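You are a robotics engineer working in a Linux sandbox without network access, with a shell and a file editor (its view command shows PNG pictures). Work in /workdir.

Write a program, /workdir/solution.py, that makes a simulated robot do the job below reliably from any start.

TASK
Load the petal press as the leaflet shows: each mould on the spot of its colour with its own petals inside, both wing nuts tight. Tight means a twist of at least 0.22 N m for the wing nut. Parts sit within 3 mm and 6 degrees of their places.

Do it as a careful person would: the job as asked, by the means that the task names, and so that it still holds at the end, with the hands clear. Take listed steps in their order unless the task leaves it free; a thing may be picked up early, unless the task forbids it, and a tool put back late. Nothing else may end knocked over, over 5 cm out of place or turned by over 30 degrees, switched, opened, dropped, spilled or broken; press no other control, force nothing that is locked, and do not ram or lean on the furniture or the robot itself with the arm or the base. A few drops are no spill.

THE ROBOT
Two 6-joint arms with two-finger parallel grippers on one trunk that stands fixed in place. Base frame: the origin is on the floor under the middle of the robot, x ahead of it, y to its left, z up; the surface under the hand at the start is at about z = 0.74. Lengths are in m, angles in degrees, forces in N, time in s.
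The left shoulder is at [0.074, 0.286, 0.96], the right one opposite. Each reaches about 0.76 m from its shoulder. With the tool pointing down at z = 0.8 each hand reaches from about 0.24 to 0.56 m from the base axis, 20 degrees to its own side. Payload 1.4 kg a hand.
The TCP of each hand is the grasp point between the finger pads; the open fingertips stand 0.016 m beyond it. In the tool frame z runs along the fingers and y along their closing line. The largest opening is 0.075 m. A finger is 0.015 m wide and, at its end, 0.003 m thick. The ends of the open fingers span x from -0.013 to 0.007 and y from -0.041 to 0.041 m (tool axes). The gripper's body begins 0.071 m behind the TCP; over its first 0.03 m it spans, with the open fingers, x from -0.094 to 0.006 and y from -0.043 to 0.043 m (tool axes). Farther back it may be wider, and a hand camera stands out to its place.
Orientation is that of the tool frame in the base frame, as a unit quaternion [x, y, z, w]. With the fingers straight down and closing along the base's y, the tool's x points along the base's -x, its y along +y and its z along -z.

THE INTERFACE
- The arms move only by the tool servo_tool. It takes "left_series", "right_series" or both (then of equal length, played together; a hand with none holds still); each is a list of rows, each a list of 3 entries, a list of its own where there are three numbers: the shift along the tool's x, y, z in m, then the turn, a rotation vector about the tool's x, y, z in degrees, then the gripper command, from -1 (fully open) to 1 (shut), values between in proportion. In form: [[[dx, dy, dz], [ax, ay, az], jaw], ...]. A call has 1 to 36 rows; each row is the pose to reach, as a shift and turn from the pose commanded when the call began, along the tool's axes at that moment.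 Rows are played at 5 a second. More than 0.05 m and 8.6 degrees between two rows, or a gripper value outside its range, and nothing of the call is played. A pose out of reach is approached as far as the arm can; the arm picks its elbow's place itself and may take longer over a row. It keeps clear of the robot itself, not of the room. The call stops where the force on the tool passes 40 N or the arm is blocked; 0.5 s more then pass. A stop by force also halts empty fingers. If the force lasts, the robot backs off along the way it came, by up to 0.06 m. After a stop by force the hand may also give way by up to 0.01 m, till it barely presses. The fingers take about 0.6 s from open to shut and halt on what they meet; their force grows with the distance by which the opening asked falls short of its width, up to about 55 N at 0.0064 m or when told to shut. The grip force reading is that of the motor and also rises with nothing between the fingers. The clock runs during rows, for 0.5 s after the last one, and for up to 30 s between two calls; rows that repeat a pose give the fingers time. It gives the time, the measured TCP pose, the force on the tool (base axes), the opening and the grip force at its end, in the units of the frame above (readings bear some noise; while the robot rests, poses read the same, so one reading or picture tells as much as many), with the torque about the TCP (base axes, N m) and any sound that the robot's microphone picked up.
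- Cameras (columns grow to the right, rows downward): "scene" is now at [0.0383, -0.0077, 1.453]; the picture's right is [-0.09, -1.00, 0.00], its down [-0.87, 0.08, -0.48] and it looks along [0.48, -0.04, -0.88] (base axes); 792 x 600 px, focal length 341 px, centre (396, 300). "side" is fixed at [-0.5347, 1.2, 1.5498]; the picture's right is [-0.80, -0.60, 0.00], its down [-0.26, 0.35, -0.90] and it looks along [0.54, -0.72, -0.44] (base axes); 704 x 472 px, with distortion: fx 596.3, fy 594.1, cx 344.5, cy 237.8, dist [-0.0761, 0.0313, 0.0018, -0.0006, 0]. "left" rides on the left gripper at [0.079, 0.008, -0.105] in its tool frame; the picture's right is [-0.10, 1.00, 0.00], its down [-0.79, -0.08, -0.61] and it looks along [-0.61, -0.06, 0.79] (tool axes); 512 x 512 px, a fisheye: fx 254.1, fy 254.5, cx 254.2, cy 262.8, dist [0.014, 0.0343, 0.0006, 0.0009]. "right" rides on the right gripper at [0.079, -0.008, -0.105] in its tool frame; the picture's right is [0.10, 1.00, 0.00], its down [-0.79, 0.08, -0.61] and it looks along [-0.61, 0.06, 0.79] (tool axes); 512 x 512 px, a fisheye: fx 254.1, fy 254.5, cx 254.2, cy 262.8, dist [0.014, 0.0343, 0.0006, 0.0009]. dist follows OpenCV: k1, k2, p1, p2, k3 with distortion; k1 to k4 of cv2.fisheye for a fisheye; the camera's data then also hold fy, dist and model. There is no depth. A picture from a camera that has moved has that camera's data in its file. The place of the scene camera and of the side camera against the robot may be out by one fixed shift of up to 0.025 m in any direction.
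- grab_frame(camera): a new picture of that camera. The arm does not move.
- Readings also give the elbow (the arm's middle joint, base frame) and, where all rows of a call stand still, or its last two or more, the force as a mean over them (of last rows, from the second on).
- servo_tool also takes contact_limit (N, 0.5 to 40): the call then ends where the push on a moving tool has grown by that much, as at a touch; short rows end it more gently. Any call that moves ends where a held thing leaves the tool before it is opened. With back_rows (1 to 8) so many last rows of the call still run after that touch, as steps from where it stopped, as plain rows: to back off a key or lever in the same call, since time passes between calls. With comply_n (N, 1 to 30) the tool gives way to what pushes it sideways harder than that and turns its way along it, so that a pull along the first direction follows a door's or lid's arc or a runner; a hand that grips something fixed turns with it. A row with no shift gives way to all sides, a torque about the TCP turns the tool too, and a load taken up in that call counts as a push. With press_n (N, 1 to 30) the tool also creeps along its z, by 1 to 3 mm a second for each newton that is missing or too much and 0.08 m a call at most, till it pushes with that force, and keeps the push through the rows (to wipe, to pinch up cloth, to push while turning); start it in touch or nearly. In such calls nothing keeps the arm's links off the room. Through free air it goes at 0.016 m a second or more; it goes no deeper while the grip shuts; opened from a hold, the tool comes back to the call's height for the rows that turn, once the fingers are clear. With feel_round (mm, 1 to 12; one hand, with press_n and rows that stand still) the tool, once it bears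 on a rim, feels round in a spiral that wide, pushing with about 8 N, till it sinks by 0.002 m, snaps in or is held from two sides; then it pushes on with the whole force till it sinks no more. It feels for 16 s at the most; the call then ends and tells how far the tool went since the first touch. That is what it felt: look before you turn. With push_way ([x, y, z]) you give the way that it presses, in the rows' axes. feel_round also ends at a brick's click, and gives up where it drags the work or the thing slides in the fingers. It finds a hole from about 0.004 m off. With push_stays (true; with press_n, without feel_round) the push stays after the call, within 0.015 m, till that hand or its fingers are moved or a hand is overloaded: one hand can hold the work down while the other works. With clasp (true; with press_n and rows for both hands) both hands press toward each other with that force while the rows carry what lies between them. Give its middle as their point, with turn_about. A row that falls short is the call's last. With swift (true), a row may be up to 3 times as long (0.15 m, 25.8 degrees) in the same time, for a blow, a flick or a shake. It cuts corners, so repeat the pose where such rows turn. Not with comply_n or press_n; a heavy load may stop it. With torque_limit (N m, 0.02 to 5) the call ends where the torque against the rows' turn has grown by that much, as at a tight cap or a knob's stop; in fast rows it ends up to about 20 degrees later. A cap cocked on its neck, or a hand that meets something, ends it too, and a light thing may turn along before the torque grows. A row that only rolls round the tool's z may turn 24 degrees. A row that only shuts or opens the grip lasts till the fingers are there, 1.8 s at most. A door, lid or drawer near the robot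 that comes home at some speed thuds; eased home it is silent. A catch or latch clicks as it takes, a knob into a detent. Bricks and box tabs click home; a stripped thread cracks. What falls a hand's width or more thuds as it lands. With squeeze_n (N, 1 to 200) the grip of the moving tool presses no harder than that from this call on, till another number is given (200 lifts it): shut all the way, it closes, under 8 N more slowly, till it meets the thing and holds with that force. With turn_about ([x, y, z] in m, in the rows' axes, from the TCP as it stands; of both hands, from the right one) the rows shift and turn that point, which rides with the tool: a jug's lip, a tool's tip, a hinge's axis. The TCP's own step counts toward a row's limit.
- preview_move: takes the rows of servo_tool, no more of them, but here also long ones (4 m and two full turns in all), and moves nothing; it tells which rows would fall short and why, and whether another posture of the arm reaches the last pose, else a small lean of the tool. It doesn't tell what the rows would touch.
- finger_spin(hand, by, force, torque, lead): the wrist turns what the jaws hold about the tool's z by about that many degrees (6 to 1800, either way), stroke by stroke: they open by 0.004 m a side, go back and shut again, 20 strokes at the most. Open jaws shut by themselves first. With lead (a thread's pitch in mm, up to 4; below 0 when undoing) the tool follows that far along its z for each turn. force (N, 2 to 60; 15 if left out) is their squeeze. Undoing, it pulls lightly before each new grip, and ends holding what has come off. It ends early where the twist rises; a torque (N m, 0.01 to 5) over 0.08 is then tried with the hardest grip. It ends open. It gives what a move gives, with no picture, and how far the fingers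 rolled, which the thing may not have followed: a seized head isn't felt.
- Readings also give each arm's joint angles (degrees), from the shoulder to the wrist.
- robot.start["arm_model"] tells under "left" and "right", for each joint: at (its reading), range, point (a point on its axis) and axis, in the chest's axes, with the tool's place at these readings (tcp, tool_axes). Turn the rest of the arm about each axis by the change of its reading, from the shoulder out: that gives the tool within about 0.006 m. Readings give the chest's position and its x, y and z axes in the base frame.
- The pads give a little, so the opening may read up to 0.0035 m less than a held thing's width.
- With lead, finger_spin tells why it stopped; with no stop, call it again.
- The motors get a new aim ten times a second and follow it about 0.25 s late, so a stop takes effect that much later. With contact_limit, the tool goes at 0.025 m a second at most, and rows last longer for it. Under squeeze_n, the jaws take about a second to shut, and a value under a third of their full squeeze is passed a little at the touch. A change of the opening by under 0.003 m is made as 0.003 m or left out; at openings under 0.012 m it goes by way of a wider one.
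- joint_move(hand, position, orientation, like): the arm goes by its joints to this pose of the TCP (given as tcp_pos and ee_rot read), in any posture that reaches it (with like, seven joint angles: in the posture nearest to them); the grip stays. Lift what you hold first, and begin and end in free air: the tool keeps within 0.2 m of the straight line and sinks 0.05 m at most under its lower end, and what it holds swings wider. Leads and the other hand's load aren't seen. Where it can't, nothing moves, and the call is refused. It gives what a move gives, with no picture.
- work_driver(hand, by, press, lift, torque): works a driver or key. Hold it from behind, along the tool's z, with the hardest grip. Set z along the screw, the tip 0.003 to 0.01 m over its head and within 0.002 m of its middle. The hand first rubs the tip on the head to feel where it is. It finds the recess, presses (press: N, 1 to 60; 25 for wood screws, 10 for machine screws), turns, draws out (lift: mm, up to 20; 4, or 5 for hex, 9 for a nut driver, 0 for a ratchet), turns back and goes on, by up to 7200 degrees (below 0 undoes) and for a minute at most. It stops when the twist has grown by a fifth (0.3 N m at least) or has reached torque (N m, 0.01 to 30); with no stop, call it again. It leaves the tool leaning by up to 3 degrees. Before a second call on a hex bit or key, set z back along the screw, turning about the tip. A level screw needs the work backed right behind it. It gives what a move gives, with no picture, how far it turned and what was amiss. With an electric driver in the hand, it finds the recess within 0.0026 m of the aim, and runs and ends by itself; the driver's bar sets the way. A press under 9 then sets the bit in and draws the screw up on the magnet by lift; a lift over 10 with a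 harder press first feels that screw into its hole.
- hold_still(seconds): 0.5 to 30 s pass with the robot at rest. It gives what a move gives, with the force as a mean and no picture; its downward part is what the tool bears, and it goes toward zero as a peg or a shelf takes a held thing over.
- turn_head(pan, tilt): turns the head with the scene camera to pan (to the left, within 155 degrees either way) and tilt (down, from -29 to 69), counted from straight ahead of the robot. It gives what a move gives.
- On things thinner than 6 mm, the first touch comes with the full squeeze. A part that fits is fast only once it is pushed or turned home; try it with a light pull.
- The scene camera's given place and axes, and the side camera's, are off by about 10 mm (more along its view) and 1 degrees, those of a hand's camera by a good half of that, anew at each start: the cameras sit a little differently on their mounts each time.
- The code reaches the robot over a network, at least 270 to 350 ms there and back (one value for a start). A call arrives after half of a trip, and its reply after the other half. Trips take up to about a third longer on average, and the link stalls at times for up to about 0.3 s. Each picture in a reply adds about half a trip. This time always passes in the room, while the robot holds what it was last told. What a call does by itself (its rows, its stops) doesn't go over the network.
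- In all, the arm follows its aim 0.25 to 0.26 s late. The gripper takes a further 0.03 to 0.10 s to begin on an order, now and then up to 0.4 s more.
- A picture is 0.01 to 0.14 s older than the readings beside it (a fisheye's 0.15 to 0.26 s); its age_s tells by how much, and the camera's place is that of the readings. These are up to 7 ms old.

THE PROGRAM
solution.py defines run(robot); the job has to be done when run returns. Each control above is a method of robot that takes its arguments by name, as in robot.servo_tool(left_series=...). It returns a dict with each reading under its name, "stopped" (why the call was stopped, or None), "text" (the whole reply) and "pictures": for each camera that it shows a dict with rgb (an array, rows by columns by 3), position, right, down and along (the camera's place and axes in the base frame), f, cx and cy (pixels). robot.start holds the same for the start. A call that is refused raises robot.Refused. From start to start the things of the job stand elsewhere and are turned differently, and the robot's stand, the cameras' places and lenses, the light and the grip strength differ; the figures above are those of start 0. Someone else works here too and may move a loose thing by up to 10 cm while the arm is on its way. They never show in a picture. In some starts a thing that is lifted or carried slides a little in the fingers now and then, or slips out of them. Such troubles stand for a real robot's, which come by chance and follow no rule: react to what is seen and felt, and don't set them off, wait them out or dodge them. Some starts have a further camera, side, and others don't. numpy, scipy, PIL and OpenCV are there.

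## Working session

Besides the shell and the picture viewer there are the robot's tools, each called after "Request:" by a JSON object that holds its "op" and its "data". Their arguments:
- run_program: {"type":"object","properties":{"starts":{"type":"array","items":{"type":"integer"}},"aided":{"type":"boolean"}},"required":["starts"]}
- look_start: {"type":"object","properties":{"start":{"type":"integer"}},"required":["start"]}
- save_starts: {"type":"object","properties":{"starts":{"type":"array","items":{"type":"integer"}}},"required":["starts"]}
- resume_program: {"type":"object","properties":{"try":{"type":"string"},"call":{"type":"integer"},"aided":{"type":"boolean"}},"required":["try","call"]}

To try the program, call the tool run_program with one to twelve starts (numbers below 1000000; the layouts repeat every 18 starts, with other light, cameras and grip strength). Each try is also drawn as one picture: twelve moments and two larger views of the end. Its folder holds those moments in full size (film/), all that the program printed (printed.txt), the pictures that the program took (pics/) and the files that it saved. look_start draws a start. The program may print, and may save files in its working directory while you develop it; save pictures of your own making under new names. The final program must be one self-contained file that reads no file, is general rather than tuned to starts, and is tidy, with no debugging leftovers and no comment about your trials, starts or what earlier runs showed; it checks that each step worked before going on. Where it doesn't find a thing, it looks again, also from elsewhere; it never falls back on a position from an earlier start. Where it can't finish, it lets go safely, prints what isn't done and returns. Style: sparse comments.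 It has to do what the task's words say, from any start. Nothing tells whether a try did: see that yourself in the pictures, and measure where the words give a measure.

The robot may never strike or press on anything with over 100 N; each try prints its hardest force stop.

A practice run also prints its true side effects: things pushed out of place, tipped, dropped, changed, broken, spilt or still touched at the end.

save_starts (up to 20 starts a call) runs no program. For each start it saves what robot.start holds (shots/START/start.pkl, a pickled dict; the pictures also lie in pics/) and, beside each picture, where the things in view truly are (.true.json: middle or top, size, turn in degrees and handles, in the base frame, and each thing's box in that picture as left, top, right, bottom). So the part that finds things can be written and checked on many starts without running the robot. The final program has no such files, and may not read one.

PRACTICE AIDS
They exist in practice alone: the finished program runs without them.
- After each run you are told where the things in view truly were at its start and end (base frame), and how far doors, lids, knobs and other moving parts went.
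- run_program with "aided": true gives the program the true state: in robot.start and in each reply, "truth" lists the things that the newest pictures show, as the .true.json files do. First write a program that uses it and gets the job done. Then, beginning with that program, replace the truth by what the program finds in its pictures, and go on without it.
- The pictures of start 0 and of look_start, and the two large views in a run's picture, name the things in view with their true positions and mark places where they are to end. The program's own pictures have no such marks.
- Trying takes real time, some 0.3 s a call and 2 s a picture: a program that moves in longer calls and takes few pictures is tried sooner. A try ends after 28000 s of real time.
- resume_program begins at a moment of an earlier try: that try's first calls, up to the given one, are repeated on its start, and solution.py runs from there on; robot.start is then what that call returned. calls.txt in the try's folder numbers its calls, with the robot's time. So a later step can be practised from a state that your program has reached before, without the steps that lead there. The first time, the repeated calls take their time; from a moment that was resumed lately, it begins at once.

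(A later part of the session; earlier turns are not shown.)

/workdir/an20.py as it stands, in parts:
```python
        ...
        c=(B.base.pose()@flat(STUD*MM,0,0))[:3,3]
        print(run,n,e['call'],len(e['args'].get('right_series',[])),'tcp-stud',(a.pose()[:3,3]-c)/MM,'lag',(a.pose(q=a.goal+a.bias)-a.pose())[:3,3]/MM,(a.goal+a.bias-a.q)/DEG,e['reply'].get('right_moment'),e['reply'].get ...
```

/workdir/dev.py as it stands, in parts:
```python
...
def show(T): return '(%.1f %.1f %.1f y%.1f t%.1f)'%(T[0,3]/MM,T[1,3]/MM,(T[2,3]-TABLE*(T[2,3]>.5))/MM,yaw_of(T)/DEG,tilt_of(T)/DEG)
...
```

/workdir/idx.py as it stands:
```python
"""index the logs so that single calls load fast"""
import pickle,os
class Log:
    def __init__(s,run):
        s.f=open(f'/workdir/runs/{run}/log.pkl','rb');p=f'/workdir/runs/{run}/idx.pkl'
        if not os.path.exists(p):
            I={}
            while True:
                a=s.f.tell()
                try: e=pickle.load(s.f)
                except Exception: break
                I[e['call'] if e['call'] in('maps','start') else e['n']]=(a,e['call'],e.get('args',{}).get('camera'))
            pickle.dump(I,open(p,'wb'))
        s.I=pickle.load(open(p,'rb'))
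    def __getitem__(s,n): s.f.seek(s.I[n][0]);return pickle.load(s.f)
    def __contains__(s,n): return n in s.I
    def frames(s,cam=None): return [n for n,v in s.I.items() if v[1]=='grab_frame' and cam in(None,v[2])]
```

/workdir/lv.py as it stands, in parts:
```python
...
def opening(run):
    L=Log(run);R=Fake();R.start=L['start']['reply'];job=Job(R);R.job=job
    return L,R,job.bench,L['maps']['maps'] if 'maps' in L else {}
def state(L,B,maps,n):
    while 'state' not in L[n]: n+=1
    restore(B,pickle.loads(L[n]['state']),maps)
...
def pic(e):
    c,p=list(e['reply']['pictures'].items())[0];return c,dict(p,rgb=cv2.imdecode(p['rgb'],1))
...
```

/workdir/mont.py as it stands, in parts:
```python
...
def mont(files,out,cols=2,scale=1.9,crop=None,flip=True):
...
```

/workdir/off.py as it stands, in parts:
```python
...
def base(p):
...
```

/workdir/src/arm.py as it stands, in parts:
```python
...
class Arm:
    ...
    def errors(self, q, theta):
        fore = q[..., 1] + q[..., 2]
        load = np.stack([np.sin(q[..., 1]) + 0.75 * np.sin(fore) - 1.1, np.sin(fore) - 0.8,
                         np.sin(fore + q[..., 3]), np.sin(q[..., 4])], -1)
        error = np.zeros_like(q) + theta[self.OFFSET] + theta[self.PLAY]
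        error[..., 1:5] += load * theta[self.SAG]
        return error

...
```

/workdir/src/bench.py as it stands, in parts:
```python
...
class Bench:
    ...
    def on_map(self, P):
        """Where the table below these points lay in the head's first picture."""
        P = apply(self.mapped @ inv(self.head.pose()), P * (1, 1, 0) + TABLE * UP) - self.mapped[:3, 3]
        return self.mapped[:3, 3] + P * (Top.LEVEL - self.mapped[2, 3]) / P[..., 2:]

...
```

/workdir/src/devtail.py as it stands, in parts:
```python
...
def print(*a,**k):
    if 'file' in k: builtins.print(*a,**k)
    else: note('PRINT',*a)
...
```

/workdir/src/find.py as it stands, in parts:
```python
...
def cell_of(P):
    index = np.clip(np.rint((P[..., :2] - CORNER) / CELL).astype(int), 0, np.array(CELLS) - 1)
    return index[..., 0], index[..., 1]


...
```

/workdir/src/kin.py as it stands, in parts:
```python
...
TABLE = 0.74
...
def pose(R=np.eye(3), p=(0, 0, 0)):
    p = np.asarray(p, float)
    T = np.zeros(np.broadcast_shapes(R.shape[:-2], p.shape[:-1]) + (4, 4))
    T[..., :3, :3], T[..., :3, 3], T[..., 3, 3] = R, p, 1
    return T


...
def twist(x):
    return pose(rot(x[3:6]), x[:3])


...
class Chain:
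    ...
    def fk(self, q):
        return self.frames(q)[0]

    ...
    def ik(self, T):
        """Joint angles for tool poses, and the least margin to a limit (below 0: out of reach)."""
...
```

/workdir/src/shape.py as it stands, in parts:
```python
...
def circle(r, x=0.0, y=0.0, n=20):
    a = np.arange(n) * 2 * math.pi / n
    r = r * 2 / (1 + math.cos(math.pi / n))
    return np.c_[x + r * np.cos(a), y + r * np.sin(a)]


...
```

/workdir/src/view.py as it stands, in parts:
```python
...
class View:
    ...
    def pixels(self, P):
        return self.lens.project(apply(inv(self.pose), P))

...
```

```bash
cd /workdir && cat src/job.py src/snap.py src/devtail.py src/x2.py
```

```text
# ---------------------------------------------------------------- the job

SQUEEZE = {"petal": 6, "lower": 40, "lid": 40}
# How far a part is aimed below where it engages, and how far it has to sink to count as entered, in mm.
PECK = {"lower": (7, 3.2), "petal": (3, 1.0), "lid": (8, 4.2), "nut": (7, 3.5)}
TIGHT = 0.42


class Job:
    def __init__(self, robot):
        self.robot, self.bench = robot, Bench(robot)
        b = self.bench
        self.stages = [b.lowers, b.petals, b.lids, b.sleeves, [b.bar], b.washers, b.nuts]
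        self.tight = set()

    # ------------------------------------------------------------ where things belong

    def seats(self, body):
        """The places of a part, in the axes of the press."""
        if body.kind in ("lower", "petal", "lid"):
            xs = [PITCH * (list(PAIRS.values() if body.kind == "petal" else PAIRS).index(body.paint) - 1.5)]
        else:
            xs = [0] if body.kind == "bar" else [-STUD, STUD]
        return [flat(x * MM, HOLLOW.get(body.paint, 0) * MM, (PLATE + SEAT[body.kind]) * MM) for x in xs]

    def offset(self, body, seat):
        return untwist(inv(self.bench.base.pose() @ seat) @ body.pose())

    def sits(self, body, seat):
        if not body.known or body.parent is not self.bench.base:
            return False
        off = min((self.offset(body, T) for T in twins(body, seat, True)), key=lambda x: abs(x[5]))
        limit = sigmas(3, 8 if body.kind == "nut" else 3, 6, 20) if len(self.seats(body)) == 2 else sigmas(2.2, 2.2, 4, 4.5)
        return (abs(off) < limit).all()

    def seated(self, body):
        return any(self.sits(body, seat) for seat in self.seats(body))

    def height(self, body, seat):
        """The highest point of a part's foot over its seat."""
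        foot = body.shape.corners[body.shape.corners[:, 2] == 0] * (0.8 if body.kind in ("lower", "lid", "bar") else 0)
        return apply(inv(self.bench.base.pose() @ seat) @ body.pose(), foot)[:, 2].max()

    # ------------------------------------------------------------ moving about

    def route(self, arm, T):
        """Joint poses that lead to T as low and as straight as is safe."""
        q0, q1 = arm.ready if arm.parked else arm.q, arm.near(T)
        start, body = arm.pose(q=q0), arm.holding
        n = int(max(norm((T - start)[:3, 3]) / 0.035, norm(untwist(inv(start) @ T)[3:]) / 0.13, abs(q1 - q0)[5] / 0.2))
        shares = np.linspace(0, 1, 2 * n + 3)
        line = np.array([pose(arm.pose(q=q0 + s * (q1 - q0))[:3, :3], (start + s * (T - start))[:3, 3]) for s in shares])
        room, lifts, ways = Room(self.bench, body), np.arange(0, 0.125, 0.008), []
        for bulge in (0, -0.03, 0.03, -0.06, 0.06, -0.1):
            way = shifted(line, np.outer(np.minimum(1, 4 * np.minimum(shares, 1 - shares)), (bulge, 0, 0)))
            trials = np.concatenate([raised(way, h - 0.018) for h in lifts])
            gap = room.hand(trials, arm.width if body else max(arm.width, arm.opening))
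            if body:
                gap = np.minimum(gap, room.part(body, trials @ body.local))
            merit = np.minimum(gap, 0.012).reshape(len(lifts), -1) - 0.02 * lifts[:, None]
            ways.append((merit.max(0)[1:-1].min() - 0.02 * abs(bulge), raised(way, lifts[merit.argmax(0)])))
            if ways[-1][0] > 0.009 or n < 2:
                break
        way = max(ways, key=lambda w: w[0])[1]
        z = np.pad(way[:, 2, 3], 1, "edge")
        z = np.max([z[:-2], z[1:-1], z[2:]], 0)
        way[:, 2, 3] = np.minimum(np.maximum.accumulate(z), np.maximum.accumulate(z[::-1])[::-1])
        return [arm.ready] * arm.parked + [arm.near(P) for P in way[::2]] + [q1]

    def park(self, arm):
        if not arm.parked:
            arm.play(self.route(arm, arm.pose(q=arm.ready)) + [arm.rest])
            arm.parked = True

    def go(self, arm, T, opening=None):
        for other in self.bench.arms:
            if other is not arm:
                self.park(other)
        if opening is not None:
            arm.opening = min(opening, arm.WIDE)
        arm.settle(self.route(arm, T))

    def clearance(self, body, T, width, spares):
        """The opening that keeps the fingers farthest from both the part and its neighbours."""
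        gaps = Room(self.bench, body).hand(np.array([raised(T, 2.5 * MM)] * len(spares)), width + 2 * spares)
        return min(Arm.WIDE, width + 2 * spares[np.minimum(gaps, spares).argmax()])

    # ------------------------------------------------------------ one part

    def sight(self, arm, body):
        self.bench.look(arm)
        if body.missed():
            body.known = False
            raise Trouble(body.name + " is not where it was")

    def grasp(self, arm, body, grip):
        planned = body.pose()
        self.go(arm, raised(planned @ grip.pose, 0.035), grip.width + 0.03)
        self.sight(arm, body)
        change = untwist(inv(planned) @ body.pose())
        if norm(change[:3]) > 8 * MM or norm(change[3:]) > 8 * DEG:
            raise Trouble(body.name + " lies differently")
        arm.opening = self.clearance(body, body.pose() @ grip.pose, grip.width, np.arange(3, 11) * MM)
        above = (body.shape.corners[:, 2].max() / MM - TIP_HEIGHT[body.kind] + 6) * MM
        arm.settle([arm.near(raised(body.pose() @ grip.pose, above), 0.0)])
        aim = np.zeros(6)
        for attempt in range(4):
            arm.glide(body.pose() @ grip.pose @ twist(aim), 3 * MM)
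            self.sight(arm, body)
            off = untwist(inv(arm.pose()) @ body.pose() @ grip.pose)
            note("pick", body.name, "off", off[:3] / MM, off[3:] / DEG, "support", round(body.support, 2))
            if attempt == 3 or (abs(off) < sigmas(2 + 0.5 * attempt, 1.2, 2.5, 2.5)).all():
                break
            aim += 0.7 * np.clip(off, -sigmas(4, 3, 3, 3), sigmas(4, 3, 3, 3))
            arm.rise(6 * MM)
        arm.jaws(0.0, squeeze_n=SQUEEZE.get(body.kind, 200))
        note("width", arm.width / MM, grip.width / MM, arm.reply[arm.name + "_grip_force"])
        if not -4.5 * MM < arm.width - grip.width < 2.5 * MM:
            body.sure = False
            self.bench.world.loosen(body.at, sigmas(3, 0, 0, 3))
            raise Trouble("the grip on %s failed" % body.name)
        off[[1, 3] + [5] * (body.kind not in ("petal", "nut"))] = 0
        body.local = body.local @ inv(body.pose()) @ arm.pose() @ twist(off) @ inv(grip.pose)
        self.bench.world.loosen(body.at, sigmas(0.8, 0.3, 0.7, 0 if body.kind in ROUND else 2))

    def pick(self, move):
        arm, body = move.arm, move.body
        body.local = body.local @ inv(body.pose()) @ move.start
        self.bench.world.loosen(body.at, sigmas(1, 0, 0, 0))
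        self.grasp(arm, body, move.grip)
        arm.holding = body
        self.bench.look(arm)
        body.hang(arm)
        note("took", body.name, body.local[:3, 3] / MM, round(body.support, 2))
        arm.rise(0.02)

    def watch(self, arm):
        """Looks at the held part, which may have sagged in the fingers."""
        body, (x, y, _) = arm.holding, arm.pose()[:3, :3].T
        body.doubt([MM * UP, 0.25 * MM * x, 0.1 * MM * y], [1.2 * DEG * y, 0.2 * DEG * x, 0.3 * DEG * UP])
        view = self.bench.look(arm)
        if body.support < 0.5:
            note("regain", body.support)
            body.doubt([3 * MM * UP, 1.5 * MM * x], [5 * DEG * y, 2 * DEG * UP])
            self.bench.track(view, arm.camera, [], arm.screens, body)

    def insert(self, arm, body, seat):
        """Comes down on the place again and again, a little aside each time, until the part goes in."""
        base, entry = self.bench.base, ENTRY[body.kind] * MM
        depth, enough = np.array(PECK.get(body.kind, (11, 6))) * MM
        learnt = np.zeros(6)
        for attempt in range(14):
            reach, way = 0.55 * MM * math.sqrt(max(0, attempt - 1)) * (body.kind != "petal"), 2.4 * attempt
            aim = np.array([reach * math.cos(way), reach * math.sin(way), 0, 0, 0, 0])

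            def tool(height, extra=0):
                return raised(base.pose() @ seat @ twist(aim + extra), height) @ inv(body.local)

            if attempt:
                arm.rise(entry + 5 * MM - self.offset(body, seat)[2])
            arm.settle([arm.near(tool(entry + 7 * MM, learnt), 0.0)])
            if not attempt:
                self.watch(arm)
            arm.glide(tool(entry - depth, learnt), 2 * MM, 0.0 if body.kind == "petal" else 1.5)
            self.watch(arm)
            off = self.offset(body, seat)
            note("PECK", body.name, attempt, (entry - self.height(body, seat)) / MM, off[:3] / MM, off[3:] / DEG, "aim", aim[:2] / MM, round(body.support, 2), body.local[:3, 3] / MM)
            entered = entry - self.height(body, seat) > enough
            if body.kind == "petal":
                entered = norm(off[:2]) < (0.9 + 0.15 * attempt) * MM and abs(off[5]) < 2.5 * DEG and (entered or attempt > 1)
            if entered and (body.kind != "nut" or self.start_thread(arm, body, seat)):
                return
            learnt += 0.5 * np.clip(aim - off, -sigmas(2, 0, 0, 1), sigmas(2, 0, 0, 1))
        raise Trouble(body.name + " does not go in")

    def place(self, move):
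        arm, body, base = move.arm, move.body, self.bench.base
        seat = inv(base.pose()) @ move.end
        self.pick(move)
        self.go(arm, raised(base.pose() @ seat, (ENTRY[body.kind] * move.final + 14) * MM) @ inv(body.local))
        self.watch(arm)
        note("held", body.name, self.offset(body, seat)[:3] / MM, round(body.support, 2), body.local[:3, 3] / MM)
        if move.final:
            self.insert(arm, body, seat)
        if not move.final or (body.kind not in ("petal", "nut") and self.height(body, seat) > MM):
            arm.glide(raised(base.pose() @ seat, -1.5 * MM) @ inv(body.local), 4 * MM, 1.0)
        note("down", self.offset(body, seat)[:3] / MM)
        self.release(arm, base if move.final else None)
        self.sight(arm, body)
        x = self.offset(body, seat)
        note("RESULT", body.name, move.final, self.seated(body), x[:3] / MM, x[3:] / DEG, "support", round(body.support, 2))

    def release(self, arm, parent):
        body, arm.holding = arm.holding, None
        body.hang(parent)
        arm.jaws(self.clearance(body, arm.pose(), arm.width, np.array([2, 3, 4.5, 6]) * MM))
        T, yaw = body.pose(), 0.01 if body.kind in ROUND else 0.06 / body.shape.radius
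        if parent is None:
            body.put(flat(T[0, 3], T[1, 3], TABLE, yaw_of(T)), sigmas(2, 0.05, 0.05, yaw))
        else:
            self.bench.world.loosen(body.at, sigmas(0.6, 1.5, 1.5, yaw))
        arm.rise(0.03)

    # ------------------------------------------------------------ the wing nuts

    def start_thread(self, arm, nut, seat):
        """Turns the nut under a light push, then tries with a pull whether the thread has taken."""
        T, axis = arm.pose(), nut.pose()[:3, 3]
        turn = arm.led([arm.near(turned(T, axis, -a * DEG), 0.0) for a in range(5, 61, 5)])
        arm.play([q + arm.strain(q, axis, 3) for q in turn])
        arm.play([arm.q - arm.bias + arm.strain(arm.q, axis, -force) for force in (0, 2, 4, 5, 5)])
        self.watch(arm)
        note("THREAD", self.height(nut, seat) / MM)
        return self.height(nut, seat) < 8.5 * MM

    def run_down(self, nut):
        """Pushes a wing round with the shut fingertips, and tells whether the nut has come to bear."""
        seat = min(self.seats(nut), key=lambda S: norm(self.offset(nut, S)[:2]))
        arm, orbit = Planner(self.bench, nut).orbit((self.bench.base.pose() @ seat)[:3, 3])
        above = raised(pose(orbit[0, :3, :3], orbit[:, :3, 3].mean(0)), 0.03)

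        def on_stud(T):
            return shifted(T, (self.bench.base.pose() @ seat)[:3, 3])

        self.go(arm, on_stud(above), 0.06)
        self.sight(arm, nut)
        first = abs((orbit[:, :3, 3] - above[:3, 3]) @ nut.pose()[:3, 1]).argmax()
        orbit = on_stud(np.roll(orbit, -first, 0))
        arm.opening = 0.0
        arm.settle([arm.near(raised(orbit[0], 0.025), 0.0)])
        arm.glide(orbit[0])
        for k in range(1, 3 * len(orbit), 3):
            steps = orbit.take(range(k, k + 3), 0, mode="wrap")
            arm.play(arm.led([arm.near(T, 0.0) for T in steps]))
            bears = norm((steps[-1] - arm.pose())[:2, 3]) > 9 * MM
            note("stir", k, len(orbit), (steps[-1] - arm.pose())[:3, 3] / MM)
            if bears:
                break
        arm.jaws(0.0)
        arm.rise(0.025)
        nut.sure = False
        self.bench.world.loosen(nut.at, sigmas(0.2, 2.5, 1, 10))
        self.go(arm, on_stud(above), 0.06)
        self.sight(arm, nut)
        note("STIRRED", bears, k / len(orbit), self.offset(nut, seat)[:3] / MM, nut.support)
        return bears

    def wrench(self, nut):
        """Grips the nut and twists it, and tells whether it withstood the full torque."""
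        arm, grip, room = Planner(self.bench, nut, NUT_HOLDS).wrench()
        note("WRENCH", arm.name, grip.width / MM, grip.lean / DEG, room / DEG)
        self.grasp(arm, nut, grip)
        T, axis, angle, stalls = arm.pose(), nut.pose()[:3, 3], 0.0, 0
        while stalls < 2 and angle < room:
            q = arm.near(turned(T, axis, -angle), 0.0)
            ahead = arm.near(turned(T, axis, -angle - DEG), 0.0) - q
            aim = q - arm.bias + abs(arm.FRICTION) * np.clip(ahead / (0.15 * DEG), -1, 1)
            arm.play([aim + arm.strain(q, axis, 0.5, -TIGHT)] * 4)
            before, angle = angle, -yaw_of(arm.pose() @ inv(T))
            stalls = stalls + 1 if angle - before < 0.2 * DEG else 0
            note("twist", angle / DEG, (arm.goal + arm.bias - arm.q) / DEG, arm.reply[arm.name + "_moment"], arm.width / MM)
        arm.jaws(grip.width + 0.014)
        self.bench.world.loosen(nut.at, sigmas(0.3, 0.5, 1, 8))
        nut.local, nut.sure = nut.local @ flat(0, 0, 0, -angle), False
        arm.rise(0.035)
        self.sight(arm, nut)
        note("TWISTED", angle / DEG, show(nut.pose()))
        return stalls == 2

    def tighten(self, nut):
        for _ in range(10):
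            try:
                if not nut.known:
                    self.survey()
                if self.run_down(nut) and self.wrench(nut):
                    self.tight.add(nut)
                    return
            except Trouble as trouble:
                self.recover(trouble)

    # ------------------------------------------------------------ the whole job

    def recover(self, trouble):
        print(trouble)
        for arm in self.bench.arms:
            if arm.parked:
                continue
            body = arm.holding
            if body and arm.width > 8 * MM:
                self.release(arm, self.bench.base)
                self.bench.look(arm)
            elif body:
                body.known, body.parent, arm.holding = False, None, None
            elif arm.opening == 0 and arm.width > 3 * MM:
                arm.jaws(arm.width + 0.012)
            arm.rise(max(0.01, 0.83 - arm.pose()[2, 3]))
            if arm.adrift:
                arm.anchor(arm.near(raised(arm.pose(), 0.02)))
            self.bench.picture(arm.name)

    def survey(self):
        for arm in self.bench.arms:
            self.park(arm)
        self.bench.survey()

    def prepare(self):
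        """Finds the parts with the head, and learns each arm's errors from a few pictures."""
        bench = self.bench
        for arm in bench.arms:
            arm.anchor(arm.rest)
            arm.parked = True
        self.robot.turn_head(pan=0, tilt=58)
        self.survey()
        for arm in bench.arms[::-1]:
            side, (x, y, _) = arm.chain.side, bench.base.pose()[:3, 3]
            for dy, z, yaw, opening in ((0.15, 0.92, 0.0, 0.075), (0.25, 0.88, 0.9, 0.0), (0.12, 0.87, -1.3, 0.04)):
                self.go(arm, pose(rot_axis(2, yaw * side) @ DOWN, (x - 0.07, y + dy * side + 0.04, z)), opening)
                bench.look(arm)

    def next_move(self, stage, todo):
        moves = [Planner(self.bench, b).plan(self.bench.base.pose() @ seat) for b in todo if b.known
                 for seat in self.seats(b) if not any(self.sits(other, seat) for other in stage)]
        moves = [m for m in moves if m.cost < np.inf]
        if not moves:
            raise Trouble("found no way to fit " + ", ".join(b.name for b in todo))
        move = min(moves, key=lambda m: 0.3 * m.cost + m.arm.parked - 3 * m.grip.cost * m.final)
        note("PLAN", move.body.name, move.arm.name, round(move.grip.lean / DEG), move.grip.width / MM, round(move.cost, 1), move.final, show(move.start), show(move.end))
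        return move

    def fill(self, stage):
        for _ in range(3 * len(stage) + 5):
            todo = [b for b in stage if not self.seated(b)]
            if not todo:
                return True
            try:
                if not all(b.known for b in todo):
                    self.survey()
                self.place(self.next_move(stage, todo))
            except Trouble as trouble:
                self.recover(trouble)
        return False

    def work(self):
        self.prepare()
        if all(self.fill(stage) for stage in self.stages):
            for nut in self.bench.nuts:
                self.tighten(nut)
        self.survey()


def run(robot):
    Job(robot).work()

import pickle, time, traceback
np.set_printoptions(precision=1,suppress=True,linewidth=200)
def show(T): return '(%.1f %.1f %.1f y%.1f t%.1f)'%(T[0,3]/MM,T[1,3]/MM,(T[2,3]-TABLE*(T[2,3]>.5))/MM,yaw_of(T)/DEG,tilt_of(T)/DEG)
def snapshot(B):
    N=B.world.nodes
    def enc(v): return ('node',N.index(v)) if isinstance(v,(Body,Arm)) else v
    skip=('world','shape','robot','chain','fingers','screens','at')
    return dict(P=B.world.P,nodes=[{k:enc(v) for k,v in n.__dict__.items() if k not in skip and not(k=='reply' and v.get('pictures'))} for n in N])
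def restore(B,S,maps):
    N=B.world.nodes;B.world.P=S['P'].copy();B.__dict__.update(maps)
    for n,d in zip(N,S['nodes']):
        for k,v in d.items(): setattr(n,k,N[v[1]] if isinstance(v,tuple) and v and isinstance(v[0],str) and v[0]=='node' else v.copy() if isinstance(v,np.ndarray) else v)
def readlog(f):
    L=[]
    with open(f,'rb') as h:
        while True:
            try: L.append(pickle.load(h))
            except Exception: return L

cv2.setNumThreads(0)
class Logged:
    def __init__(s,r): s.r=r;s.start=r.start;s.Refused=r.Refused;s.n=0;s.t=0;s.f=open('log.pkl','wb');s.txt=open('notes.txt','w');s.bench=None;s.maps=False;s.put(dict(call='start',reply=dict(r.start)))
    def put(s,e): pickle.dump(dict(e,n=s.n),s.f);s.f.flush()
    def __getattr__(s,name):
        def call(**k):
            B=s.bench;st=pickle.dumps(snapshot(B))
            if not s.maps and hasattr(B,'mapped'): s.maps=True;s.put(dict(call='maps',maps={a:getattr(B,a) for a in('table','from_edge','from_tall','wall','mapped')}))
            try: r=getattr(s.r,name)(**k)
            except s.Refused as e: note('REFUSED',name,e);raise
            s.n+=1;s.t=r.get('t',s.t);e=dict(r)
            e['pictures']={c:dict(p,rgb=cv2.imencode('.png',p['rgb'],[cv2.IMWRITE_PNG_COMPRESSION,1])[1]) for c,p in (r.get('pictures') or {}).items()}
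            s.put(dict(call=name,args=k,reply=e,state=st))
            extra=[l for l in r['text'].split('\n') if not l.startswith(('t:','left_','right_','chest','head pan','left joints allow','right joints allow'))]
            if extra and name!='grab_frame': note('TEXT',name,extra)
            return r
        return call
LOG=None
def note(*a): print('%d t%.0f'%(LOG.n,LOG.t),*[round(float(x),2) if isinstance(x,(float,np.floating)) else np.array(x) if isinstance(x,tuple) else x for x in a],file=LOG.txt,flush=True)
def record(*a): pass
import builtins
def print(*a,**k):
    if 'file' in k: builtins.print(*a,**k)
    else: note('PRINT',*a)
def run(robot):
    global LOG
    LOG=Logged(robot);t0=time.time();job=Job(LOG);LOG.bench=job.bench
    try: main(job)
    except Exception: note(traceback.format_exc());builtins.print(traceback.format_exc()[-600:])
    builtins.print('real',round(time.time()-t0),'cpu',round(time.process_time()),'calls',LOG.n)
def main(job): job.work()
def main(job):
    global TIGHT
    job.prepare();ok=[job.fill(s) for s in job.stages];s=int(os.getcwd().split('start')[-1])
    for i,n in enumerate(job.bench.nuts):
        NUT_HOLDS[:]=[h[:4]+(3*((k+i)%2),) for k,h in enumerate(NUT_HOLDS)]
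        if job.seated(n): job.tighten(n)
    if s%3==0 and n in job.tight:
        for TIGHT in(.3,.6,.8,1.0,1.3):
            note('RAMP',TIGHT);job.wrench(n)
    job.survey();builtins.print('stages',ok,'tight',len(job.tight),'t',round(LOG.t))
```

```bash
cd /workdir && for s in 3 8 10 14 15 17; do echo == $s; grep -n -i -m2 "block\|stopped" runs/009_start$s/notes.txt | cut -c1-420; done; ls runs/009_start3 runs/009_start3/film | head -40; cat lv.py
```

```text
== 3
130:120 t314 TEXT servo_tool ['the left forearm leant on something, up to 46 N', 'hardest press of base, trunk or arm so far: 45 N', 'stops so far: 1', 'stopped in row 22 (left hand): the arm was blocked (forearm on something outside); the commanded pose is now the measured one']
131:120 t314 PRINT the left arm stopped: stopped in row 22 (left hand): the arm was blocked (forearm on something outside); the commanded pose is now the measured one
== 8
57:40 t112 TEXT servo_tool ['the left forearm leant on something, up to 46 N', 'stops so far: 1', 'stopped in row 15 (left hand): the arm was blocked; the commanded pose is now the measured one']
58:40 t112 PRINT the left arm stopped: stopped in row 15 (left hand): the arm was blocked; the commanded pose is now the measured one
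== 10
433:468 t1053 TEXT servo_tool ['stops so far: 1, the hardest at 40 N', 'stopped in row 24 (left hand): the force on the tool passed its limit at 40 N (the readings are from after the stop); the commanded pose is now the measured one']
434:468 t1053 PRINT the left arm stopped: stopped in row 24 (left hand): the force on the tool passed its limit at 40 N (the readings are from after the stop); the commanded pose is now the measured one
== 14
686:599 t1425 TEXT servo_tool ['the right forearm leant on something, up to 40 N', 'hardest press of base, trunk or arm so far: 40 N', 'stops so far: 1', 'stopped in row 21 (right hand): the arm was blocked (forearm on something outside); the commanded pose is now the measured one']
687:599 t1425 PRINT the right arm stopped: stopped in row 21 (right hand): the arm was blocked (forearm on something outside); the commanded pose is now the measured one
== 15
79:62 t170 TEXT servo_tool ['the left forearm leant on something, up to 23 N', 'stops so far: 1', 'stopped in row 23 (left hand): the arm was blocked (forearm on something outside); the commanded pose is now the measured one']
80:62 t170 PRINT the left arm stopped: stopped in row 23 (left hand): the arm was blocked (forearm on something outside); the commanded pose is now the measured one
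== 17
118:100 t274 TEXT servo_tool ['the left forearm leant on something, up to 40 N', 'hardest press of base, trunk or arm so far: 40 N', 'stops so far: 1', 'stopped in row 22 (left hand): the arm was blocked (forearm on something outside); the commanded pose is now the measured one']
119:100 t274 PRINT the left arm stopped: stopped in row 22 (left hand): the arm was blocked (forearm on something outside); the commanded pose is now the measured one
runs/009_start3:
calls.txt
film
film.png
idx.pkl
log.pkl
notes.txt
pics
printed.txt
solution.py

runs/009_start3/film:
00_0s.png
01_101s.png
02_454s.png
03_608s.png
04_683s.png
05_1222s.png
06_1489s.png
07_2032s.png
08_2502s.png
09_3075s.png
10_4153s.png
11_4172s.png
"""lv.py run n1 n2 ... [o] [c=x0,y0,x1,y1] [s=scale] [k=cols] : pictures of a log (o: overlay of the state after it)"""
from dev import *
import dev
exec(open('/workdir/src/snap.py').read())
class Fake:
    def grab_frame(self,camera): return dict(pictures={camera:self.pic})
from idx import Log
def opening(run):
    L=Log(run);R=Fake();R.start=L['start']['reply'];job=Job(R);R.job=job
    return L,R,job.bench,L['maps']['maps'] if 'maps' in L else {}
def state(L,B,maps,n):
    while 'state' not in L[n]: n+=1
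    restore(B,pickle.loads(L[n]['state']),maps)
def notes(run,word): return [(int(l.split()[0]),l.strip()) for l in open(f'/workdir/runs/{run}/notes.txt') if word in l and l[0].isdigit()]
def runs(k): return sorted([r.split('/')[-1] for r in glob.glob(f'/workdir/runs/{k}_*')],key=lambda r:int(r.split('start')[1]))
def pic(e):
    c,p=list(e['reply']['pictures'].items())[0];return c,dict(p,rgb=cv2.imdecode(p['rgb'],1))
if __name__=='__main__':
    A=sys.argv[2:];O=dict(a.split('=') for a in A if '=' in a);L,R,B,maps=opening(sys.argv[1]);ims=[]
    crop=eval(O.get('c','110,130,400,390'));s=int(O.get('s',2))
    for n in [int(a) for a in A if a.isdigit()]:
        while L[n]['call']!='grab_frame': n+=1
        c,p=pic(L[n]);v=View(p)
        if 'o' in A and n+1 in L:
            restore(B,pickle.loads(L[n+1]['state']),maps);a=B.arms[c=='right'];v.pose=(B.head if c=='scene' else a.camera).pose()
            m=draw(v,B.things(),[] if c=='scene' else [(sh,nd.pose()) for sh,nd in a.screens],s,crop)
        else:
            m=cv2.resize((255*np.clip(p['rgb'][crop[1]:crop[3],crop[0]:crop[2],::-1]/255,0,1)**float(O.get('g',.8))).astype('uint8'),None,fx=s,fy=s,interpolation=cv2.INTER_CUBIC)
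        m=np.ascontiguousarray(m);cv2.putText(m,'%d %s'%(n,c),(5,18),0,0.6,(0,255,255),2);ims.append(m)
    mont(ims,O.get('f','a.png'),int(O.get('k',min(3,len(ims)))),1,flip=False)
```

View /workdir/start0/pics/000_side.png

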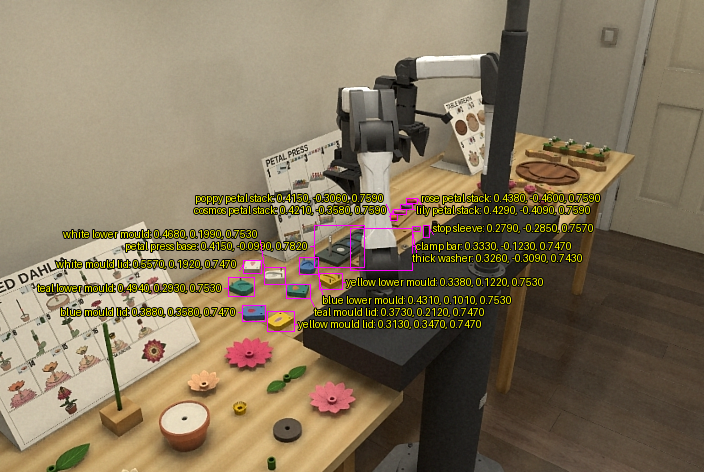

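```bash
cd /workdir && for s in 3 8 15 17; do echo == $s $(ls runs/009_start$s/film | tr '\n' ' '); grep "forearm leant" runs/009_start$s/notes.txt | awk '{print $1,$2}' | tr '\n' ' '; echo; done; python -c "
from PIL import Image
print(Image.open('runs/009_start3/film/02_454s.png').size)"; cat mont.py; cat idx.py; cat dev.py
```

```text
== 3 00_0s.png 01_101s.png 02_454s.png 03_608s.png 04_683s.png 05_1222s.png 06_1489s.png 07_2032s.png 08_2502s.png 09_3075s.png 10_4153s.png 11_4172s.png
120 t314 121 t316 122 t317 124 t321 126 t324 128 t327 129 t329 132 t333 136 t340 138 t343 140 t347 141 t349 144 t354 145 t356 146 t357 148 t360 152 t367 156 t373 158 t376 160 t379 164 t386 278 t642 606 t1361 
== 8 00_0s.png 01_47s.png 02_90s.png 03_151s.png 04_243s.png 05_329s.png 06_481s.png 07_570s.png 08_681s.png 09_744s.png 10_748s.png 11_775s.png
40 t112 42 t115 44 t119 48 t125 52 t131 56 t138 60 t145 62 t148 64 t151 65 t153 68 t158 72 t165 76 t171 80 t178 84 t184 85 t186 88 t192 92 t200 94 t204 95 t210 99 t216 103 t222 
== 15 00_0s.png 01_97s.png 02_431s.png 03_516s.png 04_605s.png 05_923s.png 06_1407s.png 07_1734s.png 08_2131s.png 09_2619s.png 10_3573s.png 11_3787s.png
62 t170 63 t172 64 t173 66 t177 67 t178 68 t180 70 t183 71 t185 72 t186 74 t189 75 t191 78 t195 79 t197 82 t203 83 t205 86 t211 88 t213 89 t215 92 t222 94 t224 95 t226 96 t227 98 t231 99 t233 100 t234 102 t240 104 t242 105 t244 106 t245 108 t248 109 t250 112 t254 113 t256 116 t261 117 t262 118 t264 120 t267 121 t268 124 t273 125 t276 
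== 17 00_0s.png 01_175s.png 02_742s.png 03_856s.png 04_1376s.png 05_1706s.png 06_1976s.png 07_2600s.png 08_3196s.png 09_3729s.png 10_4582s.png 11_4827s.png
97 t265 99 t269 100 t274 104 t282 106 t286 107 t292 109 t295 111 t299 115 t305 119 t311 123 t317 127 t323 128 t325 131 t330 135 t336 137 t339 139 t343 143 t350 144 t352 147 t356 151 t363 153 t366 170 t408 
(640, 400)
import sys,cv2,numpy as np
def mont(files,out,cols=2,scale=1.9,crop=None,flip=True):
    ims=[]
    for f in files:
        m=cv2.imread(f) if isinstance(f,str) else f
        if crop: m=m[crop[1]:crop[3],crop[0]:crop[2]]
        m=cv2.resize(m,None,fx=scale,fy=scale,interpolation=cv2.INTER_CUBIC)
        if flip: m=m[::-1,::-1].copy()
        if isinstance(f,str): cv2.putText(m,f.split('/')[-1],(5,18),0,0.6,(0,255,255),2)
        ims.append(m)
    h=max(m.shape[0] for m in ims);w=max(m.shape[1] for m in ims)
    M=np.zeros((h*((len(ims)+cols-1)//cols),w*cols,3),np.uint8)
    for i,m in enumerate(ims): M[i//cols*h:i//cols*h+m.shape[0],i%cols*w:i%cols*w+m.shape[1]]=m
    cv2.imwrite(out,M)
"""index the logs so that single calls load fast"""
import pickle,os
class Log:
    def __init__(s,run):
        s.f=open(f'/workdir/runs/{run}/log.pkl','rb');p=f'/workdir/runs/{run}/idx.pkl'
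        if not os.path.exists(p):
            I={}
            while True:
                a=s.f.tell()
                try: e=pickle.load(s.f)
                except Exception: break
                I[e['call'] if e['call'] in('maps','start') else e['n']]=(a,e['call'],e.get('args',{}).get('camera'))
            pickle.dump(I,open(p,'wb'))
        s.I=pickle.load(open(p,'rb'))
    def __getitem__(s,n): s.f.seek(s.I[n][0]);return pickle.load(s.f)
    def __contains__(s,n): return n in s.I
    def frames(s,cam=None): return [n for n,v in s.I.items() if v[1]=='grab_frame' and cam in(None,v[2])]
import pickle,glob,sys,json,time,os
os.environ['OPENBLAS_NUM_THREADS']='1'
for _f in [f for f in('kin','cam','shape','view','parts','world','find','arm','bench','plan','job') if os.path.exists(f'/workdir/src/{f}.py')]: exec(compile(open(f'/workdir/src/{_f}.py').read(),_f,'exec'))
from mont import mont
np.set_printoptions(precision=2,suppress=True,linewidth=200)
def T_of(r,h): return pose(Rotation.from_quat(r[h+'_ee_rot']).as_matrix(), r[h+'_tcp_pos'])
def draw(v,things,others=(),s=3,crop=None,spacing=3,gamma=0.8):
    e=v.edges(things,others,spacing);P,uv,n,J=v.place(e,[T for _,T in things])
    m=cv2.resize((255*np.clip(v.image[...,::-1]/255,0,1)**gamma).astype('uint8'),None,fx=s,fy=s,interpolation=cv2.INTER_CUBIC)
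    if len(e):
      w,st=v.peaks(e,uv,n,3);ok=((abs(w)<1)*st).max(1)>0.3
      for p,o in zip((uv+.5)*s-.5,ok): cv2.circle(m,(int(p[0]*16),int(p[1]*16)),14,(0,255,0) if o else (0,0,255),-1,cv2.LINE_AA,4)
    if crop: m=m[crop[1]*s:crop[3]*s,crop[0]*s:crop[2]*s]
    return m
from scipy.spatial import cKDTree
def dshape(build,p,h=0.02):
    s0=build(p);D=[]
    for k in range(len(p)):
        q=np.array(p,float);q[k]+=h;s=build(q)
        key=lambda r:np.c_[r[:,:3],0.01*(r[:,6:9]+r[:,12:15])]
        j=cKDTree(key(s.rows)).query(key(s0.rows))[1];d=s.rows[j,:3]-s0.rows[:,:3];t=s.rows[j,3:6]
        d-=t*(d*t).sum(1)[:,None];d[norm(d)>h*MM*80]=0;D.append(d/h)
    return s0,cKDTree(s0.rows[:,:3]),np.stack(D,-1)
def linear(v,e,poses,win=0.8):
    P,uv,n,J=v.place(e,poses);wh,st=v.peaks(e,uv,n,2*win+1.5)
    like=st*np.exp(-.5*(wh/win)**2);tot=like.sum(1)+1e-9
    return P,np.einsum('ni,nij->nj',n,J),(like*wh).sum(1)/tot,e.weight*tot/(tot+.25),uv,n
def note(*a): print(*a)
def show(T): return '(%.1f %.1f %.1f y%.1f t%.1f)'%(T[0,3]/MM,T[1,3]/MM,(T[2,3]-TABLE*(T[2,3]>.5))/MM,yaw_of(T)/DEG,tilt_of(T)/DEG)
def record(*a): pass
```

```bash
cd /workdir && cat > an26.py <<'E'
from lv import *
ims=[]
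for s,n in((3,120),(8,40),(15,62),(17,100),(14,599),(10,468)):
    L,R,B,maps=opening('009_start%d'%s);f=L.frames('scene')[0];c,p=pic(L[f]);v=View(p)
    state(L,B,maps,n+1);v.pose=B.head.pose();a=B.arms['right_series' in L[n]['args']]
    m=np.ascontiguousarray(p['rgb'][...,::-1])
    T,pts,ax=a.chain.frames(a.q+a.errors(a.q,a.theta));P=np.r_[pts[:5],[T[:3,3]]]+a.theta[a.ROOT]
    uv=v.pixels(P).astype(int);cv2.polylines(m,[uv],False,(0,0,255),2)
    for u in uv: cv2.circle(m,tuple(int(x) for x in u),4,(0,255,255),-1)
    print(s,np.round(P*1000).tolist(),show(B.base.pose()),'wall',B.wall,list(R.start['pictures']))
    cv2.putText(m,str(s),(130,60),0,1,(0,0,255),2);ims.append(m[20:440,100:700])
mont(ims,'a.png',3,1,flip=False)
E
python an26.py
```

```text
3 [[52.0, 300.0, 961.0], [72.0, 299.0, 961.0], [272.0, 290.0, 1133.0], [518.0, 280.0, 1079.0], [512.0, 280.0, 1005.0], [457.0, 298.0, 843.0]] (402.3 -156.6 0.1 y-90.5 t0.1) wall 0.5960000000000001 ['scene', 'right', 'left', 'side']
8 [[71.0, 297.0, 961.0], [91.0, 294.0, 961.0], [252.0, 273.0, 1168.0], [496.0, 241.0, 1110.0], [506.0, 240.0, 1037.0], [503.0, 222.0, 865.0]] (414.7 -3.3 -0.0 y-89.1 t0.1) wall 0.612 ['scene', 'right', 'left', 'side']
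15 [[53.0, 301.0, 960.0], [73.0, 300.0, 960.0], [302.0, 294.0, 1091.0], [553.0, 287.0, 1071.0], [550.0, 287.0, 997.0], [515.0, 253.0, 832.0]] (409.9 -170.0 0.0 y-92.4 t0.0) wall 0.64 ['scene', 'right', 'left', 'side']
17 [[51.0, 299.0, 959.0], [70.0, 294.0, 959.0], [258.0, 235.0, 1136.0], [491.0, 163.0, 1073.0], [489.0, 163.0, 999.0], [476.0, 208.0, 834.0]] (397.7 -180.5 0.1 y-90.9 t0.1) wall 0.6020000000000001 ['scene', 'right', 'left', 'side']
14 [[58.0, -300.0, 964.0], [77.0, -298.0, 964.0], [319.0, -274.0, 1068.0], [570.0, -249.0, 1066.0], [569.0, -249.0, 992.0], [583.0, -319.0, 836.0]] (507.0 -6.5 0.1 y-88.6 t0.3) wall 0.71 ['scene', 'right', 'left', 'side']
10 [[55.0, 301.0, 957.0], [75.0, 298.0, 957.0], [271.0, 270.0, 1131.0], [516.0, 235.0, 1080.0], [541.0, 232.0, 1011.0], [559.0, 189.0, 845.0]] (465.0 -157.5 0.1 y-86.7 t0.2) wall 0.7024000000000001 ['scene', 'right', 'left', 'side']
```

View /workdir/a.png

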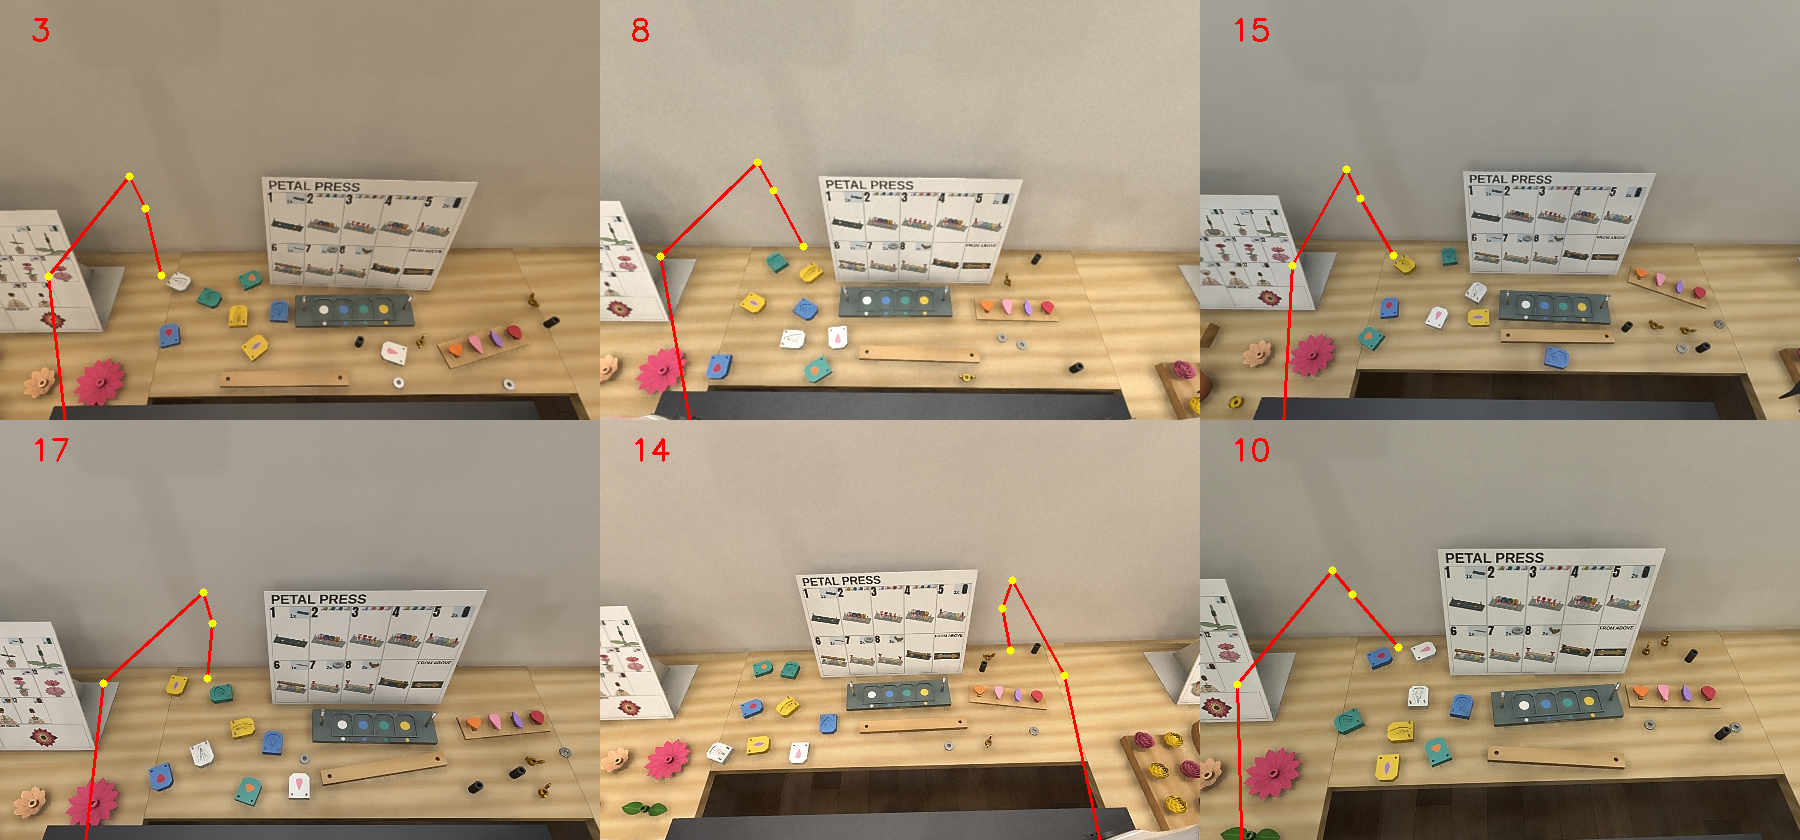

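```bash
cd /workdir && cat > an27.py <<'E'
from lv import *
for s,ns in((3,(120,121,122,278,606)),(8,(40,42,65)),(15,(62,63,64)),(17,(97,98,99,100,170)),(14,(599,)),(10,(468,))):
    L,R,B,maps=opening('009_start%d'%s)
    for n in ns:
        e=L[n]
        if e['call']!='servo_tool': print(s,n,e['call']);continue
        state(L,B,maps,n);h='right' if 'right_series' in e['args'] else 'left';a=B.arms[h=='right']
        T0=a.chain.fk(a.goal);out=[]
        for r in e['args'][h+'_series']:
            q=a.chain.ik(T0@twist(np.r_[r[0],np.radians(r[1])]))[0];T,pts,_=a.chain.frames(q+a.errors(q,a.theta));out.append((pts[3,0]+a.theta[18],pts[4,0]+a.theta[18],T[0,3]))
        out=np.array(out)*1000
        xs=np.arange(.5,.8,.001);P=np.c_[xs,0*xs+T[1,3],0*xs+TABLE];mp=B.on_map(P);w=xs[np.argmax(mp[:,0]>B.wall)];tb=xs[np.argmin(B.table[cell_of(mp)])]
        print(s,n,'max pitch/wrist/tcp x',out.max(0).round(),'row',out[:,0].argmax()+1,'of',len(out),'wall %.0f table end %.0f'%(w*1000,tb*1000),[l[:60] for l in e['reply']['text'].split('\n') if 'leant' in l or 'stopped in' in l])
E
python an27.py
```

```text
3 120 max pitch/wrist/tcp x [537. 535. 506.] row 22 of 32 wall 621 table end 610 ['the left forearm leant on something, up to 46 N', 'stopped in row 22 (left hand): the arm was blocked (forearm ']
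3 121 max pitch/wrist/tcp x [517. 511. 467.] row 1 of 5 wall 621 table end 610 ['the left forearm leant on something, up to 7 N']
3 122 joint_move
3 278 max pitch/wrist/tcp x [445. 442. 405.] row 13 of 23 wall 613 table end 500 ['the right forearm leant on something, up to 6 N']
3 606 max pitch/wrist/tcp x [424. 422. 402.] row 2 of 19 wall 608 table end 500 ['the right forearm leant on something, up to 5 N']
8 40 max pitch/wrist/tcp x [511. 515. 492.] row 15 of 25 wall 614 table end 605 ['the left forearm leant on something, up to 46 N', 'stopped in row 15 (left hand): the arm was blocked; the comm']
8 42 joint_move
8 65 max pitch/wrist/tcp x [498. 506. 487.] row 3 of 5 wall 614 table end 605 ['the left forearm leant on something, up to 5 N']
15 62 max pitch/wrist/tcp x [572. 569. 555.] row 23 of 33 wall 658 table end 649 ['the left forearm leant on something, up to 23 N', 'stopped in row 23 (left hand): the arm was blocked (forearm ']
15 63 max pitch/wrist/tcp x [552. 550. 523.] row 3 of 5 wall 658 table end 649 ['the left forearm leant on something, up to 5 N']
15 64 joint_move
17 97 max pitch/wrist/tcp x [503. 500. 501.] row 24 of 34 wall 597 table end 588 ['the left forearm leant on something, up to 25 N']
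17 98 grab_frame
17 99 max pitch/wrist/tcp x [503. 501. 503.] row 2 of 12 wall 598 table end 589 ['the left forearm leant on something, up to 33 N']
17 100 max pitch/wrist/tcp x [498. 499. 502.] row 1 of 26 wall 598 table end 589 ['the left forearm leant on something, up to 40 N', 'stopped in row 22 (left hand): the arm was blocked (forearm ']
17 170 max pitch/wrist/tcp x [437. 443. 415.] row 1 of 28 wall 599 table end 500 ['the right forearm leant on something, up to 5 N']
14 599 max pitch/wrist/tcp x [581. 584. 610.] row 1 of 23 wall 716 table end 705 ['the right forearm leant on something, up to 40 N', 'stopped in row 21 (right hand): the arm was blocked (forearm']
10 468 max pitch/wrist/tcp x [569. 595. 632.] row 26 of 36 wall 710 table end 693 ['stopped in row 24 (left hand): the force on the tool passed ']
```

```bash
cd /workdir && python -c "
from mont import mont
mont(['runs/009_start8/film/03_151s.png','runs/009_start8/film/02_90s.png','runs/009_start3/film/01_101s.png','runs/009_start17/film/01_175s.png'],'a.png',2,1.4,flip=False)"
```

```text
(no output)
```

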